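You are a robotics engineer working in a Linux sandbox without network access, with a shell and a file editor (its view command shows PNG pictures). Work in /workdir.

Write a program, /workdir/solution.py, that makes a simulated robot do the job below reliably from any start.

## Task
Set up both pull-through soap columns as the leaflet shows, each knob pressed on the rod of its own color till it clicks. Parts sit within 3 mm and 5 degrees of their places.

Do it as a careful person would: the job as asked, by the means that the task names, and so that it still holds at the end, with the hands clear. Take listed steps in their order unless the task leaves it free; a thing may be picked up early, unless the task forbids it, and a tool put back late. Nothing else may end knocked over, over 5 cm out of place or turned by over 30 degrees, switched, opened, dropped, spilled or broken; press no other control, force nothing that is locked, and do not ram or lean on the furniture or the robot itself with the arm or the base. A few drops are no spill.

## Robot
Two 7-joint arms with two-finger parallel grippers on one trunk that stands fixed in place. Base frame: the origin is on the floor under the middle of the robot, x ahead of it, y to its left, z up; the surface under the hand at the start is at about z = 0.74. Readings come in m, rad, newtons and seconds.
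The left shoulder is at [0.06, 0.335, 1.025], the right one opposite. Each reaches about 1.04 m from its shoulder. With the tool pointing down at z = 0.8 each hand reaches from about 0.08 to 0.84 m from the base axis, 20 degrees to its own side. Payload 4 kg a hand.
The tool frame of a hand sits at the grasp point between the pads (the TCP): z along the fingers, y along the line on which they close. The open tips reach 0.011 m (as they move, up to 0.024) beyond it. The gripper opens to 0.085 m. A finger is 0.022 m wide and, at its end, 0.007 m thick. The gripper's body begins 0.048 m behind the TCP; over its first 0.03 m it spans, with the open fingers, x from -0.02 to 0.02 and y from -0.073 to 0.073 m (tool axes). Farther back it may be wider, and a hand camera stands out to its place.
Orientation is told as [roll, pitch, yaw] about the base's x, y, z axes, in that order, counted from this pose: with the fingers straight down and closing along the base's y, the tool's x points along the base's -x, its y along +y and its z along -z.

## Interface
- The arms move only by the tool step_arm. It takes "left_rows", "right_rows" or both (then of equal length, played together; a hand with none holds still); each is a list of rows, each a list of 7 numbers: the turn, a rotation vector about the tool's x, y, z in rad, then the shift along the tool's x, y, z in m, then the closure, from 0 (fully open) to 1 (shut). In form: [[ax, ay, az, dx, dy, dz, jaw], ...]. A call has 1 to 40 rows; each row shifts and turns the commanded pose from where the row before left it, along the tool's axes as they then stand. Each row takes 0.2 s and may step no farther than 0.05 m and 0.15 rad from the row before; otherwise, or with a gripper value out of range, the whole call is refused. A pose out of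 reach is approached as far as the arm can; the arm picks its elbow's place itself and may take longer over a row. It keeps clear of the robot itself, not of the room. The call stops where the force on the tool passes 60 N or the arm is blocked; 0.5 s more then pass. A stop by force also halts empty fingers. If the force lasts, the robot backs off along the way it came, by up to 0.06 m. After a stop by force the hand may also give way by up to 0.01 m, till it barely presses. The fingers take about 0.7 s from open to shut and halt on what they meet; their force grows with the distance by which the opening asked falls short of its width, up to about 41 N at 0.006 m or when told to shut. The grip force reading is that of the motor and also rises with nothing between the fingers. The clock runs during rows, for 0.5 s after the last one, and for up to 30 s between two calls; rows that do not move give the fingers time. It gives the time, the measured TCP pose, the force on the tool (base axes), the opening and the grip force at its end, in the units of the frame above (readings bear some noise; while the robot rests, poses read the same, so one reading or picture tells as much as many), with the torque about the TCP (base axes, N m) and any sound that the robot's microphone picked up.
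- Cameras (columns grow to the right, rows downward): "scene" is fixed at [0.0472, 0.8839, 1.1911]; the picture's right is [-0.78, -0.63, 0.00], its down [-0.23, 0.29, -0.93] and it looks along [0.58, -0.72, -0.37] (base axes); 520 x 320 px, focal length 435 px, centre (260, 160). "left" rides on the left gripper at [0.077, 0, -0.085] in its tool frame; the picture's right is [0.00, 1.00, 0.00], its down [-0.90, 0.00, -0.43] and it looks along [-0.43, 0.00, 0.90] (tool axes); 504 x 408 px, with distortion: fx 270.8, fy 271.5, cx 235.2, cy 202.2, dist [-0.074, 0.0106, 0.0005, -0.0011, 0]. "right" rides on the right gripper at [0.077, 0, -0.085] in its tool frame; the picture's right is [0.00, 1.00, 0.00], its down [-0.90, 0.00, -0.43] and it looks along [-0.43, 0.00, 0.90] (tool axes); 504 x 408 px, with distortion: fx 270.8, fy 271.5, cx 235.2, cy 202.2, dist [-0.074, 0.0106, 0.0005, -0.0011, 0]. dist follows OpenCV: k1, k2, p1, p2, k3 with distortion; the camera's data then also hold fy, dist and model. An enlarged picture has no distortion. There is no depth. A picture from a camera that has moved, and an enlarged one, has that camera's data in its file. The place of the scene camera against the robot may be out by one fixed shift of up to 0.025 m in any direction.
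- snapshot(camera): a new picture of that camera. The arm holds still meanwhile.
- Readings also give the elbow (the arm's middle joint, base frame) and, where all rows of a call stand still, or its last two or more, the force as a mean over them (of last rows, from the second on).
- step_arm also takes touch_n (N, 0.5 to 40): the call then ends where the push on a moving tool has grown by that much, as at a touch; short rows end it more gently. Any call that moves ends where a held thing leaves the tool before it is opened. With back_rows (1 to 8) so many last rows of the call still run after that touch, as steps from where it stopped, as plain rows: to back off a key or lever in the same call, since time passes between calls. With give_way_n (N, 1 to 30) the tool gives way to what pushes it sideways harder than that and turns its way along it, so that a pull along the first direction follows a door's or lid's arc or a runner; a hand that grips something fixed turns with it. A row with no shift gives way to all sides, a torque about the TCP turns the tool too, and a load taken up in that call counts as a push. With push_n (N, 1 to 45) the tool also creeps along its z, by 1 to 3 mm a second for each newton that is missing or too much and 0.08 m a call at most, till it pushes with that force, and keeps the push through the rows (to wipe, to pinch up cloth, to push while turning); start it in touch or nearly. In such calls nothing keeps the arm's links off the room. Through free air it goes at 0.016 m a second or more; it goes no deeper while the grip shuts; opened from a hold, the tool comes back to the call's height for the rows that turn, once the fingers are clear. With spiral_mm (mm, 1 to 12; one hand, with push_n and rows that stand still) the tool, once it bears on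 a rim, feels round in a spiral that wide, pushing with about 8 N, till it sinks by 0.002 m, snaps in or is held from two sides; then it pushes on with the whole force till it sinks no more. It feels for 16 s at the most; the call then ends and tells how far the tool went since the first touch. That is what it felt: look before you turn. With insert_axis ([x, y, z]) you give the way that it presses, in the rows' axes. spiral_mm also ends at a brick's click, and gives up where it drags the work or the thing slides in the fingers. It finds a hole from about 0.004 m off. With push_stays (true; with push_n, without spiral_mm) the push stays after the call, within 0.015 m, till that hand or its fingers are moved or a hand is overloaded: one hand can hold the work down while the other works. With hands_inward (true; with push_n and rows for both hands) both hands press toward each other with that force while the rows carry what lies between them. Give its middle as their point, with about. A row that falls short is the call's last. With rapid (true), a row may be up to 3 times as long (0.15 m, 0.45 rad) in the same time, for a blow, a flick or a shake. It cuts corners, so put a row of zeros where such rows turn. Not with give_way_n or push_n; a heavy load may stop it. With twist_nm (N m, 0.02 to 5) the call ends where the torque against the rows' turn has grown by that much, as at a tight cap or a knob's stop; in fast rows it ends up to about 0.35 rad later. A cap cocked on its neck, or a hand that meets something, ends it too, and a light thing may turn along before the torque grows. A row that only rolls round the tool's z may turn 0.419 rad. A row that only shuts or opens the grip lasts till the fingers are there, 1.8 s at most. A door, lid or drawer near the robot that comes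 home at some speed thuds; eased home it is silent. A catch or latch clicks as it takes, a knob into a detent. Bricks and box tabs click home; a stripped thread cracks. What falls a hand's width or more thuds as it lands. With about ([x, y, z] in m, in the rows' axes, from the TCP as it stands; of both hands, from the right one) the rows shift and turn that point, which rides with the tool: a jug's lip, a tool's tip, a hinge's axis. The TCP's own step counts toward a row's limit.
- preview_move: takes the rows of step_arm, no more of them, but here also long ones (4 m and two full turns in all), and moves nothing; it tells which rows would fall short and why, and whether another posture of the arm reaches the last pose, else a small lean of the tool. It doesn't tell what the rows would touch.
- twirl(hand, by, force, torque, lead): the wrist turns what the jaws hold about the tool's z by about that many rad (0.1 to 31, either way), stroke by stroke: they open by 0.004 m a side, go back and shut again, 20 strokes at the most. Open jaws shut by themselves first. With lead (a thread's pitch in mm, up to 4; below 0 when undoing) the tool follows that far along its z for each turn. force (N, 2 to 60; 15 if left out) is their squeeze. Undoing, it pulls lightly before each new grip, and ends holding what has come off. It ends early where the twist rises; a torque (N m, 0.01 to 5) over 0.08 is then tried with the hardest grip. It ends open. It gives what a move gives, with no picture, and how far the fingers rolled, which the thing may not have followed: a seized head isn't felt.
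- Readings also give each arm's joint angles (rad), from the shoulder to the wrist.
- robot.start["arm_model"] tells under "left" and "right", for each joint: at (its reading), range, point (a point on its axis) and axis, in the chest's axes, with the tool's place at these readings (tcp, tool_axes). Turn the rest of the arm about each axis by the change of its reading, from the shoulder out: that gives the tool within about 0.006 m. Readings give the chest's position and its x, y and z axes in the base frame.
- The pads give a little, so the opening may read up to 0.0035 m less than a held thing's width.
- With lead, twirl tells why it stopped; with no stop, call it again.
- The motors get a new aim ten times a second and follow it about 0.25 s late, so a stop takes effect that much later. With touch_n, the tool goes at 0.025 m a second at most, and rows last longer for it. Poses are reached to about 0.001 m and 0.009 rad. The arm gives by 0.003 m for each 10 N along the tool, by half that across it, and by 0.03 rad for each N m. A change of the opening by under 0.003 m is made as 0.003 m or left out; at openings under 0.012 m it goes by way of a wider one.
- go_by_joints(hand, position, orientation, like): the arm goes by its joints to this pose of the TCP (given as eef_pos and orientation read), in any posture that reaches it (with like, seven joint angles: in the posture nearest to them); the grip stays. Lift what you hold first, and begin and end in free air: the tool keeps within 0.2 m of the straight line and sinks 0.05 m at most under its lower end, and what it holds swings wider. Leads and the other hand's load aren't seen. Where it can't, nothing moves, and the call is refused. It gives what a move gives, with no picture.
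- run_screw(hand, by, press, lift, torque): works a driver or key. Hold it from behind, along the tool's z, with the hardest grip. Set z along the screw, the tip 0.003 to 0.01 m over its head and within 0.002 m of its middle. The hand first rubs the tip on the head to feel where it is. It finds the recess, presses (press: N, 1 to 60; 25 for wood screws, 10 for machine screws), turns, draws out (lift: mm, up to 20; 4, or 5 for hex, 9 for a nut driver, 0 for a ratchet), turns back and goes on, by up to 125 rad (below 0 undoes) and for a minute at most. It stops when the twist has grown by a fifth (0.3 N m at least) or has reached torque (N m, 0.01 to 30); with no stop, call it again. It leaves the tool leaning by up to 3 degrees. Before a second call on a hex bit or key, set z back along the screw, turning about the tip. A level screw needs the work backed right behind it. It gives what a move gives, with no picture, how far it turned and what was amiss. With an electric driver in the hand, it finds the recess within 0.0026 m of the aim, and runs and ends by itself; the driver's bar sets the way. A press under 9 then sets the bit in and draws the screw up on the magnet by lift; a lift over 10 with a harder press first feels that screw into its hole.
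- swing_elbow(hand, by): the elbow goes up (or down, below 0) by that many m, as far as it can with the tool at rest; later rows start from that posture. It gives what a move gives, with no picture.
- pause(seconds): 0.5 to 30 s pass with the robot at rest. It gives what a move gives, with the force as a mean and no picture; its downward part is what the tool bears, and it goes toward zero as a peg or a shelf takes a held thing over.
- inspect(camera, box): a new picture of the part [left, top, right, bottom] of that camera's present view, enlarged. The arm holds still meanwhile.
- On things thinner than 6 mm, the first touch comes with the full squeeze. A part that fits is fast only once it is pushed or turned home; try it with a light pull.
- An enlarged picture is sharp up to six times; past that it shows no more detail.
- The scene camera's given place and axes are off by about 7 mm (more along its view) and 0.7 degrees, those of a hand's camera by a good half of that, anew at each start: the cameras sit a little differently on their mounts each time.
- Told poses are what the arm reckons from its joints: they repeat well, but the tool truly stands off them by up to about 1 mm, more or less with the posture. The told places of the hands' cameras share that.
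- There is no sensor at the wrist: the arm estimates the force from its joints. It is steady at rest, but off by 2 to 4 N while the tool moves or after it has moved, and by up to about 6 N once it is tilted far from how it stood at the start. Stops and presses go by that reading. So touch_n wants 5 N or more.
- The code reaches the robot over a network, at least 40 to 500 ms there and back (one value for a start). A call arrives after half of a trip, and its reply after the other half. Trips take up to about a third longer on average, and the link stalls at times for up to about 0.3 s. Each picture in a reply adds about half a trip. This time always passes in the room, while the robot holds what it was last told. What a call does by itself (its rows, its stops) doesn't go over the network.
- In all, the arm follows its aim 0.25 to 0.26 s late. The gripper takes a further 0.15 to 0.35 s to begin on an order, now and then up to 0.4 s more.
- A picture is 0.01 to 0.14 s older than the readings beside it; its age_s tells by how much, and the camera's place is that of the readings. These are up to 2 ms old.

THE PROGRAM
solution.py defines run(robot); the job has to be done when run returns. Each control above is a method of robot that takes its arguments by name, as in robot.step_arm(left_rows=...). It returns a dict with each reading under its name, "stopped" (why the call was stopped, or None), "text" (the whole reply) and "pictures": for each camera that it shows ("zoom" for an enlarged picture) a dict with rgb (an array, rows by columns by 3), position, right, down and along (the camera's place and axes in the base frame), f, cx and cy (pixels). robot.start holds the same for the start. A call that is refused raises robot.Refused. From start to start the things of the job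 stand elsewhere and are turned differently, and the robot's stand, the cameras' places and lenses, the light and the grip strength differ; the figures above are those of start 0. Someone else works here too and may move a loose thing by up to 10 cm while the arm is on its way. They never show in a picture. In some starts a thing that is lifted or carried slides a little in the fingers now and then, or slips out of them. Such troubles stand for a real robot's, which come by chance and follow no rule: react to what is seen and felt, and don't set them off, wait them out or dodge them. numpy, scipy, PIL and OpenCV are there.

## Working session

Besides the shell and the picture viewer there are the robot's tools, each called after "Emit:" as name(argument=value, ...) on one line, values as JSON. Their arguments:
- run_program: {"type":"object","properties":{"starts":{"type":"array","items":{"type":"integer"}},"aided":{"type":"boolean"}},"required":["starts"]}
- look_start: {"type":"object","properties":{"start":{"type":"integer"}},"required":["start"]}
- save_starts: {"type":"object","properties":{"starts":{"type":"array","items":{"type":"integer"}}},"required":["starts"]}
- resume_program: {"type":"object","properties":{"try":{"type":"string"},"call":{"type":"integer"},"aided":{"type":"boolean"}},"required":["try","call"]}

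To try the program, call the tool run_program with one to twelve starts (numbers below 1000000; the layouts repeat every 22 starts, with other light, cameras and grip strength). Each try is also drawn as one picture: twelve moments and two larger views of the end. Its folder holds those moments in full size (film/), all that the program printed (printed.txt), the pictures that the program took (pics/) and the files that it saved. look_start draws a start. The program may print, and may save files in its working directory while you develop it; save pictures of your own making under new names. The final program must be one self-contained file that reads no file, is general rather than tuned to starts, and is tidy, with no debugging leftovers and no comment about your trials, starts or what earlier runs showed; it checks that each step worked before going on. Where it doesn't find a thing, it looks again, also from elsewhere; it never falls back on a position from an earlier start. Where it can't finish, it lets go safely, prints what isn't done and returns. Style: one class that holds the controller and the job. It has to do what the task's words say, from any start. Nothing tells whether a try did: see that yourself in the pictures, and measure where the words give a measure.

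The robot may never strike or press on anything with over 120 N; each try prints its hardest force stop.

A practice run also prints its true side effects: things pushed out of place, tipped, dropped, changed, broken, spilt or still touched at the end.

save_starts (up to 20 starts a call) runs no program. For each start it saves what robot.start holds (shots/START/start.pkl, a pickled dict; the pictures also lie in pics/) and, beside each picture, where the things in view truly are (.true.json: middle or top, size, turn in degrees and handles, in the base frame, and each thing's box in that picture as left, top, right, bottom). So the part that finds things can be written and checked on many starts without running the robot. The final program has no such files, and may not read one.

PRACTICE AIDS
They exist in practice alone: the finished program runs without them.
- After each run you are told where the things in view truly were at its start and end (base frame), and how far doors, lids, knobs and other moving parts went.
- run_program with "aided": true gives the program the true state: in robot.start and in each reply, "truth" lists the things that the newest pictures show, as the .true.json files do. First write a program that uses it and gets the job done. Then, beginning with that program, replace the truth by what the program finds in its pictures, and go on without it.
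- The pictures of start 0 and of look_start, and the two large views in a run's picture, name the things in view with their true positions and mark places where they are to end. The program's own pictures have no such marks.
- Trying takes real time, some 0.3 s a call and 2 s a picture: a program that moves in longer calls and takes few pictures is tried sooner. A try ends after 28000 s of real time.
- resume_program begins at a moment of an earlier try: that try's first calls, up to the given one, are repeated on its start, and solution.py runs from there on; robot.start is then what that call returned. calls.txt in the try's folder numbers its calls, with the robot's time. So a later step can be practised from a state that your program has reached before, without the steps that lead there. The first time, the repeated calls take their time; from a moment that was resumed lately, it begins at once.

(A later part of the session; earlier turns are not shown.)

```bash
cd /workdir && cat src/a_vision.py
```

```text
"""Sets up the two pull-through soap columns in the order that the leaflet shows.

Every thing on the table is a small model that is fitted to the edges and colours
in the pictures of the hand cameras. The cameras are calibrated on the stand. Each
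part is measured before it is gripped, in the grip, and again where it has been put.
"""
import functools
import itertools
from types import SimpleNamespace as Record

import cv2
import numpy as np
from scipy.ndimage import uniform_filter1d
from scipy.optimize import least_squares, linprog
from scipy.spatial.transform import Rotation

MM = 1e-3
TABLE = 0.74
UP = np.array([0.0, 0.0, 1.0])
PARTS = ('cup', 'yoke', 'tube', 'rod', 'guide', 'knob')
POCKET = 64 * MM  # from the stand's middle to that of a pocket

# The plan of the table: the corner of the first cell, the cell's size and the cell count.
PLAN_CORNER = np.array([0.14, -0.68])
CELL = 2 * MM
PLAN_SIZE = (440, 680)


# ---------------------------------------------------------------- geometry

def rotation(vector):
    return cv2.Rodrigues(np.array(vector, float))[0]


def rotation_vector(matrix):
    return Rotation.from_matrix(matrix).as_rotvec()


def unit(vectors):
    return vectors / (np.linalg.norm(vectors, axis=-1, keepdims=True) + 1e-12)


def frame(axes=np.eye(3), origin=(0, 0, 0)):
    pose = np.eye(4)
    pose[:3, :3], pose[:3, 3] = axes, origin
    return pose


def inverse(pose):
    return frame(pose[:3, :3].T, -pose[:3, :3].T @ pose[:3, 3])


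def apply(pose, points):
    return np.asarray(points) @ pose[:3, :3].T + pose[:3, 3]


def shifted(pose, shift):
    return frame(pose[:3, :3], pose[:3, 3] + shift)


def nudged(pose, step, pivot):
    """The pose shifted by step[:3] and turned by step[3:] about the pivot."""
    turn = rotation(step[3:])
    return frame(turn @ pose[:3, :3], turn @ (pose[:3, 3] - pivot) + pivot + step[:3])


def swing(start, end):
    """The rotation vector that takes one direction to another by the shortest way."""
    axis = np.cross(start, end)
    return unit(axis) * np.arctan2(np.linalg.norm(axis), np.dot(start, end))


def tilt_of(pose):
    return np.arccos(np.clip(pose[2, 2], -1, 1))


def way_of(pose):
    tilt = tilt_of(pose)
    return 'upright' if tilt < 0.9 else 'lying' if tilt < 2.3 else 'inverted'


def heading_of(pose):
    return np.arctan2(pose[1, 0], pose[0, 0])


def wrapped(angle, period=2 * np.pi):
    return (angle + period / 2) % period - period / 2


def ramp(value, zero, one):
    return np.clip((value - zero) / (one - zero), 0, 1)


# ---------------------------------------------------------------- models, in mm

def disc(radius, low, high, x=0):
    return x, 0, radius, radius, low, high, 1


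def block(half_x, half_y, low, high, x=0, y=0):
    return x, y, half_x, half_y, low, high, 0


def circle(radius, z, x=0, count=16):
    angle = np.arange(count) * 2 * np.pi / count
    return np.stack([x + radius * np.cos(angle), radius * np.sin(angle), np.full(count, z)], 1)


def lattice(xs, ys, zs):
    return np.array(list(itertools.product(xs, ys, zs)), float)


def rectangle(half_x, half_y, z, share=0.92):
    a, b = half_x * share, half_y * share
    return ([((-a, s * half_y, z), (a, s * half_y, z)) for s in (-1, 1)]
            + [((s * half_x, -b, z), (s * half_x, b, z)) for s in (-1, 1)])


def corners(solid):
    """The points whose hull is the solid."""
    x, y, half_x, half_y, low, high, is_round = solid
    if is_round:
        return np.vstack([circle(half_x, z, x, 24) for z in (low, high)])
    return lattice((x - half_x, x + half_x), (y - half_y, y + half_y), (low, high))


def surface(solids, spacing):
    """Points all over the solids, at most so many m apart."""
    points = []
    for x, y, half_x, half_y, low, high, is_round in solids:
        xs, ys, zs = (np.linspace(a, b, int((b - a) / spacing) + 2)
                      for a, b in ((x - half_x, x + half_x), (y - half_y, y + half_y), (low, high)))
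        if is_round:
            points += [circle(radius, z, x, int(7 * radius / spacing) + 4) for z in zs
                       for radius in (np.arange(half_x, 0, -spacing) if z in (low, high) else [half_x])]
        else:
            points += [lattice(xs[[0, -1]], ys, zs), lattice(xs, ys[[0, -1]], zs), lattice(xs, ys, zs[[0, -1]])]
    return np.unique(np.vstack(points), axis=0)


def model(solids, holes=(), rims=(), lines=(), barrels=(), dome=(), marks=(), spacing=3.0, **facts):
    """A shape: its solids less its holes, the edges that it shows, and marks that bear its colour.

    A rim is (x, radius, z), a barrel (x, radius, low, high) and the dome a profile of (radius, z).
    """
    points, tangents = [np.zeros((0, 3))], [np.zeros((0, 3))]
    for x, radius, z in rims:
        ring = circle(radius, z, x, max(10, round(2 * np.pi * radius / spacing)))
        points.append(ring)
        tangents.append(np.cross(UP, ring - [x, 0, z]))
    for start, end in np.reshape(lines, (-1, 2, 3)):
        points.append(np.linspace(start, end, max(3, round(np.linalg.norm(end - start) / spacing))))
        tangents.append(np.tile(end - start, (len(points[-1]), 1)))
    to_metres = np.array([MM] * 6 + [1])
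    solids = np.reshape(solids, (-1, 7)) * to_metres
    hull = np.vstack([corners(solid) for solid in solids])
    centre = (hull.min(0) + hull.max(0)) / 2
    return Record(solids=solids, holes=np.reshape(holes, (-1, 7)) * to_metres, hull=hull, centre=centre,
                  size=np.linalg.norm(hull - centre, axis=1).max(), spacing=spacing * MM,
                  points=np.vstack(points) * MM, tangents=unit(np.vstack(tangents)),
                  barrels=np.reshape(barrels, (-1, 4)) * MM, dome=np.reshape(dome, (-1, 2)) * MM,
                  marks=np.reshape(marks, (-1, 3)) * MM, **facts)


def both(*rows):
    """Rows that begin with an x, each at that x and at its mirror image."""
    return [(side * row[0], *row[1:]) for row in rows for side in (-1, 1)]


def fingertip(opening):
    """How far the fingers reach beyond the TCP at this opening, in m."""
    return np.sqrt(0.057 ** 2 - (opening / 2 - 0.0058) ** 2) - 0.0326


def finger_solids(opening):
    tip, inner = fingertip(opening) / MM, opening / MM / 2
    return [block(half_x, (outer - start) / 2, tip - back, tip - front, y=side * (inner + (outer + start) / 2))
            for half_x, start, outer, front, back in ((11, 0, 7.5, 0, 18), (12, 0, 18, 18, 38), (19, -4, 31, 38, 68))
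            for side in (-1, 1)] + [block(21, 50 + inner * 0.55, -95, -48)]


# level: the height of the edges by which a thing is first found. is_round: a turn about its axis is no change.
SHAPES = {
    'stand': model([block(119.7, 51.8, 0, 24), block(24, 10.5, 24, 66), *both(disc(3, 66, 75, 14))],
                   holes=both(disc(30.2, 18, 40, 64)), rims=both((64, 29.7, 18), (64, 31.64, 24), (14, 1.8, 75)),
                   lines=rectangle(119.45, 51.6, 24) + rectangle(23.8, 10.3, 65.6, 0.8), spacing=4,
                   marks=lattice(np.linspace(-110, 110, 12), np.linspace(-42, 42, 5), [20]),
                   level=24, is_round=False),
    'board': model([block(110, 155, 0, 6)], lines=rectangle(110, 155, 6), spacing=10,
                   marks=lattice(np.linspace(-100, 100, 9), np.linspace(-145, 145, 12), [6]),
                   level=6, is_round=False),
    'ring': model([disc(29, 0, 12)], holes=[disc(23, 6, 13)], rims=[(0, 29, 12), (0, 23, 12), (0, 29, 6), (0, 23, 6)],
                  marks=circle(26, 12, count=32), level=12, is_round=True),
    'leaflet': model([block(96.5 - x / 2, 210, 0, (x + 12) * 1.98, x / 2) for x in range(0, 133, 11)],
                     lines=[((-96.5, -200, 1), (-96.5, 200, 1)), ((37.5, -200, 265), (37.5, 200, 265)),
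                            *[((-96.5, y, 1), (37.5, y, 265)) for y in (-210, 210)]], spacing=10,
                     marks=[(-96.5 + 0.506 * z, y, z) for z in (3, 10) for y in range(-200, 201, 10)],
                     level=3, is_round=False),
    'cup': model([disc(29.7, 0, 20)], holes=[disc(26.5, 4, 21)], barrels=[(0, 29.7, 3, 18)],
                 rims=[(0, 29.7, 20), (0, 29.7, 1.1), (0, 27.68, 20), (0, 26.5, 4)],
                 marks=np.vstack([circle(24, 10, count=24), circle(12, 10, count=12)]), level=20, is_round=True),
    'yoke': model([block(38, 12.05, 0, 8.8), *both(disc(34, 0, 8.8, 64))],
                  holes=both(disc(26.9, -1, 10, 64), disc(3.6, -1, 10, 14)),
                  rims=both((64, 34, 8.5), (64, 34, 0.3), (64, 28, 8.8), (64, 26.9, 0), (14, 4.67, 8.8), (14, 3.6, 0)),
                  lines=[((-29, y, z), (29, y, z)) for y in (-12.05, 12.05) for z in (0.3, 8.5)],
                  marks=np.vstack([circle(30.5, 6, -64, 24), circle(30.5, 6, 64, 24),
                                   lattice(range(-28, 29, 8), (-8, 8), [6])]), level=9, is_round=False),
    'tube': model([disc(25.8, 0, 90)], holes=[disc(23.4, -1, 91)], barrels=[(0, 25.8, 4, 86)],
                  rims=[(0, 25.8, 90), (0, 23.4, 90), (0, 25.8, 0), (0, 23.4, 0)],
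                  marks=np.vstack([circle(24, z, count=20) for z in range(5, 90, 10)]), level=90, is_round=True),
    'rod': model([disc(22.1, 0, 2.5), disc(4, 2.5, 125)], rims=[(0, 22.1, 2.5), (0, 22.1, 0), (0, 2.7, 126)],
                 barrels=[(0, 4, 12, 123)], marks=circle(19, 2, count=24), level=3, is_round=True),
    'guide': model([disc(28, 6, 15), disc(23, 0, 6)], holes=[disc(18, -1, 16)], barrels=[(0, 28, 7, 14)],
                   rims=[(0, 28, 15), (0, 28, 6), (0, 18, 15), (0, 9.5, 15), (0, 4.6, 15), (0, 23, 0), (0, 18, 0)],
                   marks=circle(23, 11, count=24), level=15, is_round=True),
    'rod top': model([disc(4, 100, 124.6)], rims=[(0, 2.7, 126), (0, 4, 124.6)], barrels=[(0, 4, 102, 124)],
                     spacing=1, level=126, is_round=True),
    'knob': model([disc(11.6, 0, 2), disc(12.5, 2, 17.3), disc(9.5, 17.3, 21)], holes=[disc(5.5, -1, 3)],
                  rims=[(0, 5.5, 0)], spacing=1.4,
                  dome=[(11.6, 0), (12.5, 2), (12.5, 16.8), (11.8, 18.6), (10.1, 20.2), (5.5, 21.8), (0, 22.3)],
                  marks=np.vstack([circle(8.5, 4, count=10), circle(8.5, 15, count=10)]), level=14, is_round=True),
}


def new_thing(kind, colour, pose=None, shape=None):
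    return Record(kind=kind, colour=colour, shape=shape or SHAPES[kind], pose=pose, match=0.0, evidence=0.0,
                  was_lifted=False)


def moved(thing, pose):
    return Record(**{**vars(thing), 'pose': pose})


def by_edges(thing):
    """The thing, to be told by its edges alone if the hand's shadow would change its colour."""
    return Record(**{**vars(thing), 'colour': None if thing.colour in ('white', 'black') else thing.colour})


def among(thing, things):
    return any(thing is other for other in things)


def centre_of(thing):
    return apply(thing.pose, thing.shape.centre)


def pivot_of(thing):
    return apply(thing.pose, UP * thing.shape.level * MM)


def gap(one, other):
    return np.linalg.norm(centre_of(one) - centre_of(other))


def overlap(one, other, depth):
    """The share of one thing's surface that lies inside the other thing by more than that depth."""
    def within(solids, inset):
        x, y, half_x, half_y, low, high, is_round = solids.T[..., None]
        x, y = abs(points[:, 0] - x), abs(points[:, 1] - y)
        beyond = np.where(is_round, np.hypot(x, y) - half_x, np.maximum(x - half_x, y - half_y))
        return (np.maximum(beyond, np.maximum(low - points[:, 2], points[:, 2] - high)) < -inset).any(0)

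    points = apply(inverse(other.pose) @ one.pose, surface(one.shape.solids, 6 * MM))
    return (within(other.shape.solids, depth) & ~within(other.shape.holes, -depth)).mean()


def hides(shape, points, eye, margin):
    """Which points the shape, grown by the margin, hides from the eye; all in the shape's own frame."""
    reach = np.linalg.norm(eye - points, axis=1)
    dx, dy, dz = ((eye - points) / reach[:, None] + 1e-9).T

    def slab(start, step, low, high):
        ends = (low - start) / step, (high - start) / step
        return np.minimum(*ends), np.maximum(*ends)

    def passage(solids, grow):
        x, y, half_x, half_y, low, high, is_round = solids.T[..., None]
        x, y, half_x, half_y = points[:, 0] - x, points[:, 1] - y, half_x + grow, half_y + grow
        (x0, x1), (y0, y1) = slab(x, dx, -half_x, half_x), slab(y, dy, -half_y, half_y)
        z0, z1 = slab(points[:, 2], dz, low - grow, high + grow)
        flat = dx * dx + dy * dy
        middle = -(x * dx + y * dy) / flat
        half = np.sqrt(np.maximum(middle ** 2 - (x * x + y * y - half_x ** 2) / flat, 0))
        return (np.maximum(np.where(is_round, middle - half, np.maximum(x0, y0)), np.maximum(z0, 0)),
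                np.minimum(np.where(is_round, middle + half, np.minimum(x1, y1)), np.minimum(z1, reach)))

    enter, leave = passage(shape.solids, margin)
    inside = leave - enter
    if len(shape.holes):
        start, end = passage(shape.holes, -margin)
        inside -= np.maximum(np.minimum(leave[:, None], end) - np.maximum(enter[:, None], start), 0).sum(1)
    return (inside > 0.1 * MM).any(0)


def outline(shape, eye):
    """Points on the shape's edges and silhouettes that the eye sees, and their tangents."""
    points, tangents = [shape.points], [shape.tangents]
    for x, radius, low, high in shape.barrels:
        bearing = np.arctan2(eye[1], eye[0] - x)
        spread = np.arccos(min(1, radius / (np.hypot(eye[0] - x, eye[1]) + 1e-9)))
        heights = np.linspace(low, high, max(2, round((high - low) / shape.spacing)))
        for angle in (bearing - spread, bearing + spread) if spread > 0.2 else ():
            points.append(lattice([x + radius * np.cos(angle)], [radius * np.sin(angle)], heights))
            tangents.append(np.tile(UP, (len(heights), 1)))
    points, tangents = np.vstack(points), np.vstack(tangents)
    seen = ~hides(shape, points, eye, -0.2 * MM)
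    points, tangents = points[seen], tangents[seen]
    if len(shape.dome):
        limb = limb_of(shape, eye)
        points, tangents = np.vstack([points, limb]), np.vstack([tangents, unit(np.roll(limb, 1, 0) - np.roll(limb, -1, 0))])
    return points, tangents


def limb_of(shape, eye, count=56):
    """Evenly spaced points on the silhouette of a convex, round body."""
    skin = (circle(1, 0, count=48)[:, None] * shape.dome[:, :1] + UP * shape.dome[:, 1:]).reshape(-1, 3)
    local = (skin - eye) @ rotation(swing(UP, unit(shape.centre - eye) + 1e-9))
    flat = (local[:, :2] / np.maximum(local[:, 2:], MM)).astype(np.float32)
    ring = cv2.convexHull(flat, returnPoints=False)[:, 0]
    ring = np.r_[ring, ring[0]]
    length = np.r_[0, np.cumsum(np.linalg.norm(np.diff(flat[ring], axis=0), axis=1))]
    return np.stack([np.interp(np.arange(count) / count * length[-1], length, column) for column in skin[ring].T], 1)


# ---------------------------------------------------------------- pictures

def new_view(picture, hand, blockers):
    """A picture, with the things in it that ride on the hand."""
< truncated lines 329-476 >
...ved(thing, nudged(thing.pose, basis @ best, pivot_of(thing))), drift + best, stride * 0.62
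    return thing


def edge_offsets(part, reach):
    """How far along its normal each point's edge lies in the picture, in pixels, and which have one."""
    steps = np.arange(-reach - 1, reach + 1.01, 0.5)
    normals, line = part.normals[:, None], part.pixels[:part.count, None]
    profile = sum(sample(layer(part.view, 'image', 0), line + normals * steps[:, None] + side * normals[..., ::-1] * [-1, 1])
                  for side in (-1.5, 0, 1.5)) / 3
    slope = np.linalg.norm(profile[:, 2:] - profile[:, :-2], axis=2)
    before, here, after = slope[:, :-2], slope[:, 1:-1], slope[:, 2:]
    merit = ((here > before) & (here >= after) & (here > 2)) * np.sqrt(here) * np.exp(-2 * (steps[2:-2] / reach) ** 2)
    peak = np.arange(part.count), merit.argmax(1)
    fine = 0.25 * (before - after)[peak] / np.minimum((before - 2 * here + after)[peak], -1e-6)
    return steps[2:-2][peak[1]] + np.clip(fine, -0.5, 0.5), merit[peak] > 0


def refine(thing, views, others, doubt):
    """The pose by least squares on the edges, with how well it then agrees with the pictures."""
    drift = np.zeros(6)
    for reach in np.array([1.6, 1.2, 0.9, 0.7, 0.5, 0.5]) * MM:
        found, basis = traces(thing, views, others), freedom(thing, doubt)
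        if not found:
            break
        rows, offsets, widths = [], [], []
        for part in found:
            pixels = max(2.0, np.round(reach * part.scale))
            offset, valid = edge_offsets(part, pixels)
            rows.append((part.normals[:, None] @ part.motion[:part.count])[valid, 0] @ basis)
            offsets.append(offset[valid])
            widths.append(np.full(valid.sum(), max(0.6, pixels / 4)))
        rows, offsets, widths, step = np.vstack(rows), np.hstack(offsets), np.hstack(widths), np.zeros(6)
        for _ in range(4):
            weighted = rows.T / (widths ** 2 + (offsets - rows @ step) ** 2)
            step = np.linalg.solve(weighted @ rows + np.eye(6), weighted @ offsets - drift)
        thing, drift = moved(thing, nudged(thing.pose, basis @ step, pivot_of(thing))), drift + step
    return judged(thing, views, others)


def support(found):
    """The share of the traced outlines that has an edge along it, however faint."""
    along = [(sample(part.view.edges, part.pixels[None, :part.count])[0] * part.doubled).sum(1) for part in found]
    return np.clip(uniform_filter1d(np.hstack(along), 9) / 0.15, -1, 1).mean()


def judged(thing, views, others):
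    """The thing with its match (1 is perfect) and with the evidence for it, which grows with what is seen."""
    thing, found = moved(thing, thing.pose), traces(thing, views, others)
    thing.match, thing.evidence = 0.0, 0.0
    if found:
        edges, colours = agreement(thing, found, np.zeros((1, 6)), 0)
        thing.match = edges[0] * ramp(colours[0], 0.05, 0.4)
        if thing.kind == 'tube':
            thing.match = 0.3 * thing.match + 0.55 * support(found) ** 3
        thing.evidence = (thing.match - 0.3) * sum(part.count for part in found)
    return thing


def fit(thing, views, others, doubt):
    found = refine(search(thing, views, others, doubt), views, others, doubt)
    for view in views:
        view.cache.clear()
    return found


def likeliest(fits):
    return max(fits, default=None, key=lambda found: found.evidence)


# ---------------------------------------------------------------- searching the table

def to_cells(points):
    return (np.asarray(points)[..., :2] - PLAN_CORNER) / CELL


def plan_points(height):
    return np.dstack([*(np.indices(PLAN_SIZE) * CELL + PLAN_CORNER[:, None, None]), np.full(PLAN_SIZE, height)])


def silhouettes(view, things, grow):
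    """The pixels that these things cover, and so many more around them."""
    mask = np.zeros(view.size[::-1], np.uint8)
    for thing in things:
        for solid in thing.shape.solids:
            pixels = project(view, apply(thing.pose, corners(solid)))
            cv2.fillConvexPoly(mask, cv2.convexHull(np.rint(np.clip(pixels, -2e4, 2e4)).astype(np.int32)), 1)
    return cv2.dilate(mask, np.ones((2 * grow + 1, 2 * grow + 1))) > 0


def unexplained(view, things):
    """The view without what the hand and the known things account for."""
    solid = [thing for thing in things if thing.kind not in ('table', 'board')]
    free = ~silhouettes(view, solid + view.blockers, 3)
    rims = np.zeros(free.shape, bool)
    for flat in things:
        if flat.kind in ('table', 'board'):
            area = silhouettes(view, [flat], 2)
            rims |= area & (cv2.erode(area.astype(np.uint8), np.ones((11, 11))) == 0)
    return Record(**{**vars(view), 'cache': {}, 'free': free, 'novel': (free & ~rims)[..., None]})


def table_gray(views):
    """The colour of the bare table top in these views."""
    colours = []
    for view in views:
        points = lattice(np.arange(0.35, 0.7, 0.01), np.arange(-0.5, 0.5, 0.01), [TABLE])
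        colours.extend(sample(smoothed(view.rgb), project(view, points[in_sight(view, points, [])])[None])[0])
    colours = np.array(colours)
    return np.median(colours[(np.ptp(colours, axis=1) < 0.28 * colours.max(1)) & (colours.max(1) > 50)], 0)


def table_plan(views, height, colour):
    """The views' edge fields and their tint of that colour, laid over each other on the plane at that height.

    Clear plastic has no colour; the strength of the edges, which its glints raise, stands in for it.
    """
    layers, cover = np.zeros((*PLAN_SIZE, 3), np.float32), np.full(PLAN_SIZE, 0.5, np.float32)
    for view in views:
        pixels = project(view, plan_points(height))
        valid = ((pixels > 2) & (pixels < view.size - 3)).all(2)
        valid &= sample(view.free.astype(np.float32), pixels) > 0.5
        field = sample(layer(view, 'edges', 0), pixels)[valid]
        angle = np.arctan2(field[:, 1], field[:, 0]) / 2
        across = [(np.gradient(pixels, axis=axis)[valid] * np.c_[np.cos(angle), np.sin(angle)]).sum(1) for axis in (0, 1)]
        angle, strength = 2 * np.arctan2(across[1], across[0]), np.hypot(*field.T)
        tone = sample(layer(view, colour, 0), pixels)[valid] if colour else 0 * angle
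        layers[valid] += np.c_[strength * np.cos(angle), strength * np.sin(angle), tone]
        cover += valid
        view.cache.clear()
    cosine, sine, tone = cv2.split(cv2.GaussianBlur(layers / cover[..., None], (0, 0), 0.7))
    return cosine, sine, tone if colour else np.hypot(cosine, sine)


def table_top(views):
    """The table as a thing: the rectangle around all the gray that the views show."""
    bare = (table_plan([unexplained(view, []) for view in views], TABLE, 'gray')[2] > 0.35).astype(np.uint8)
    _, labels, sizes, _ = cv2.connectedComponentsWithStats(cv2.morphologyEx(bare, cv2.MORPH_OPEN, np.ones((9, 9))))
    cells = np.argwhere((labels > 0) & (sizes[labels, cv2.CC_STAT_AREA] > 5000)).astype(np.float32)
    middle, size, angle = cv2.minAreaRect(cells)
    pose = frame(rotation(UP * np.radians(angle)), [*(PLAN_CORNER + np.array(middle) * CELL), TABLE])
    return new_thing('table', 'gray', pose, model([block(*np.array(size) * CELL / MM / 2, -1, 0)]))


def lies_over(flat, points, margin=0.0):
    """Which of the points lie over the flat thing, that far or farther inside its edge."""
    return (abs(apply(inverse(flat.pose), points)[..., :2]) < flat.shape.solids[0, 2:4] - margin).all(-1)


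def resting_tilt(kind, way):
    return np.radians({'upright': 0, 'lying': 98 if kind in ('rod', 'knob') else 91, 'inverted': 180}[way])


def floor_under(points, things):
    """The height of the table, a board, a board's ring or the stand's foot under each point."""
    floor = np.full(len(points), TABLE)
    for thing in things:
        if thing.kind == 'board':
            floor[lies_over(thing, points)] += 6 * MM
        elif thing.kind == 'ring':
            floor[abs(np.linalg.norm((points - thing.pose[:3, 3])[:, :2], axis=1) - 0.026) < 0.003] += 6 * MM
        elif thing.kind == 'stand':
            x, y, _ = apply(inverse(thing.pose), points).T
            floor += lies_over(thing, points, 2 * MM) * np.where(np.hypot(abs(x) - POCKET, y) < 0.032, 18, 24) * MM
    return floor


def settled(thing, others):
    """The thing as it would rest there, on one level or across an edge."""
    axis, origin, tilt = thing.pose[:3, 2], thing.pose[:3, 3], resting_tilt(thing.kind, way_of(thing.pose))
    axes = rotation(swing(axis, unit(axis * [1, 1, 0]) * np.sin(tilt) + UP * np.cos(tilt))) @ thing.pose[:3, :3]
    foot = surface(thing.shape.solids, MM) @ axes.T
    foot = foot[foot[:, 2] < foot[:, 2].min() + 25 * MM]
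    floor = floor_under(origin + foot, others)
    *slope, height = linprog([*(axes @ thing.shape.centre)[:2], 1], -np.c_[foot[:, :2], np.ones(len(foot))],
                             foot[:, 2] - floor, bounds=[np.array([-0.4, 0.4]) * (np.ptp(floor) > 0)] * 2 + [(None, None)]).x
    return moved(thing, frame(rotation(swing(UP, unit(UP - [*slope, 0]))) @ axes, [*origin[:2], height]))


def response(shape, pose, height, layers):
    """For each cell of the plan, how well the shape fits there; a lone straight edge counts for little."""
    half = int(shape.size / CELL) + 10

    def filtered(plane, points, values):
        kernel = np.zeros((2 * half + 1, 2 * half + 1), np.float32)
        np.add.at(kernel, tuple(np.rint(points[:, :2] / CELL + half).astype(int).T), values)
        return cv2.filter2D(plane, -1, kernel, borderType=cv2.BORDER_CONSTANT)

    points, tangents = outline(shape, apply(inverse(pose), [0, 0, 3]))
    points, tangents, marks = apply(pose, points), tangents @ pose[:3, :3].T, apply(pose, shape.marks)
    near = abs(points[:, 2] - height) < (15 if way_of(pose) == 'upright' else 30) * MM
    points, angles = points[near], 2 * np.arctan2(tangents[near, 0], -tangents[near, 1])
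    side = np.linalg.svd(points[:, :2], full_matrices=False)[0].sum(1) > 0
    one, other = (np.maximum(sum(filtered(plane, points[mask], wave(angles[mask]) / len(angles))
                                 for plane, wave in zip(layers, (np.cos, np.sin))), 0) for mask in (side, ~side))
    total = 0.25 * (one + other) + 1.5 * np.sqrt(one * other)
    if len(marks):
        area = np.zeros((2 * half + 1, 2 * half + 1), np.uint8)
        cv2.fillConvexPoly(area, cv2.convexHull(np.rint(marks[:, 1::-1] / CELL + half).astype(np.int32)), 1)
        around = (np.argwhere(cv2.dilate(area, np.ones((19, 19))) > cv2.dilate(area, np.ones((11, 11)))) - half) * CELL
        total += filtered(layers[2], np.vstack([marks[:, :2], around]),
                          np.r_[np.full(len(marks), 1 / len(marks)), np.full(len(around), -0.8 / len(around))])
    return total


def resting(shape, axes, point):
    """The pose in which the shape, so turned, has its middle over the point and its lowest part level with it."""
    return frame(axes, point - axes @ shape.centre * [1, 1, 0] - UP * (shape.hull @ axes[2]).min())


def candidates(thing, way, views, region, floor, count):
    """The likeliest poses of the thing, resting in that way at that height, among the plan's cells in the region."""
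    shape, turns = thing.shape, attitudes(thing.kind, way)
    poses = [resting(shape, axes, UP * floor) for axes in turns]
    height = apply(poses[0], UP * shape.level * MM if way == 'upright' else shape.centre)[2]
    layers = table_plan(views, height, thing.colour)
    best, which, found = np.zeros(PLAN_SIZE), np.zeros(PLAN_SIZE, int), []
    for index, pose in enumerate(poses):
        merit = response(shape, pose, height, layers) * region
        best, which = np.maximum(best, merit), np.where(merit > best, index, which)
    for _ in range(count):
        cell = np.unravel_index(best.argmax(), PLAN_SIZE)
        if best[cell] > 0.05:
            found.append(shifted(poses[which[cell]], [*(PLAN_CORNER + np.array(cell) * CELL), 0]))
        cv2.circle(best, cell[::-1], max(8, int(shape.size / CELL) // 3 + 3), -1, -1)
    return found


def attitudes(kind, way):
    """The turns in which a thing may rest in that way."""
    if kind == 'leaflet':
        headings = range(-45, 46, 5)
    elif way == 'lying':
        headings = range(0, 180 if kind == 'tube' else 360, 10)
    else:
        headings = [0] if SHAPES[kind].is_round else range(0, 180, 6)
    return [rotation(UP * heading) @ rotation([0, resting_tilt(kind, way), 0]) for heading in np.radians(headings)]


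def clearest(thing, views, others, count):
    """The views, each from a place of its own, that show the thing best."""
    chosen = []
    for part in sorted(traces(thing, views, others), key=lambda part: -part.share * np.sqrt(part.scale)):
        if all(np.linalg.norm(part.view.camera[:3, 3] - view.camera[:3, 3]) > 0.01 for view in chosen):
            chosen.append(part.view)
    return chosen[:count]


def other_attitudes(thing):
    """The thing at its present place in the other ways in which it could rest or lean there."""
    present, way = thing.pose[:3, :3], way_of(thing.pose)
    turns = [rotation(0.3 * axis) @ present for axis in circle(1, 0, count=4)]
    if way == 'lying' or not thing.shape.is_round:
        turns += [rotation(UP * angle) @ present for angle in (-0.12, 0.12)]
    if way == 'upright':
        turns += [rotation(swing(present[:, 2], UP)) @ present]
    if thing.kind in ('cup', 'guide', 'knob'):
        turns += attitudes(thing.kind, 'upright') + attitudes(thing.kind, 'inverted')
    if thing.kind == 'knob':
        turns += attitudes('knob', 'lying')[::4]
    anchor = UP * thing.shape.level * MM if way == 'upright' and thing.kind in ('tube', 'rod') else thing.shape.centre
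    return [moved(thing, frame(axes, apply(thing.pose, anchor) - axes @ anchor)) for axes in turns]


def levelled(pose):
    return frame(rotation(UP * heading_of(pose)), [*pose[:2, 3], TABLE])


def mount_correction(stand, sightings):
    """The camera's true pose in its told one, from views of the stand that were each fitted on their own."""
    def as_pose(values):
        return frame(rotation(values[3:]), values[:3])

    def residuals(values):
        mount, place, *slips = values.reshape(-1, 6) * doubts
        pose, parts = nudged(level, place, level[:3, 3]), [values]
        for (seen, part), slip in zip(sightings, slips):
            view = Record(**{**vars(part.view), 'camera': part.view.told @ as_pose(slip) @ as_pose(mount)})
            pixels = project(view, apply(pose @ inverse(seen.pose), part.points[:part.count]))
            parts.append(((pixels - part.pixels[:part.count]) * part.normals).sum(1) / 0.6)
        return np.hstack(parts)

    level = levelled(stand.pose)
    doubts = np.array([[4, 4, 4, 7, 7, 7], [20, 20, 0.4, 0.1, 0.1, 100]] + [[0.4] * 3 + [1.2] * 3] * len(sightings)) * MM
    mount, place = least_squares(residuals, np.zeros(doubts.size), method='lm').x.reshape(-1, 6)[:2] * doubts[:2]
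    return as_pose(mount), nudged(level, place, level[:3, 3])
```

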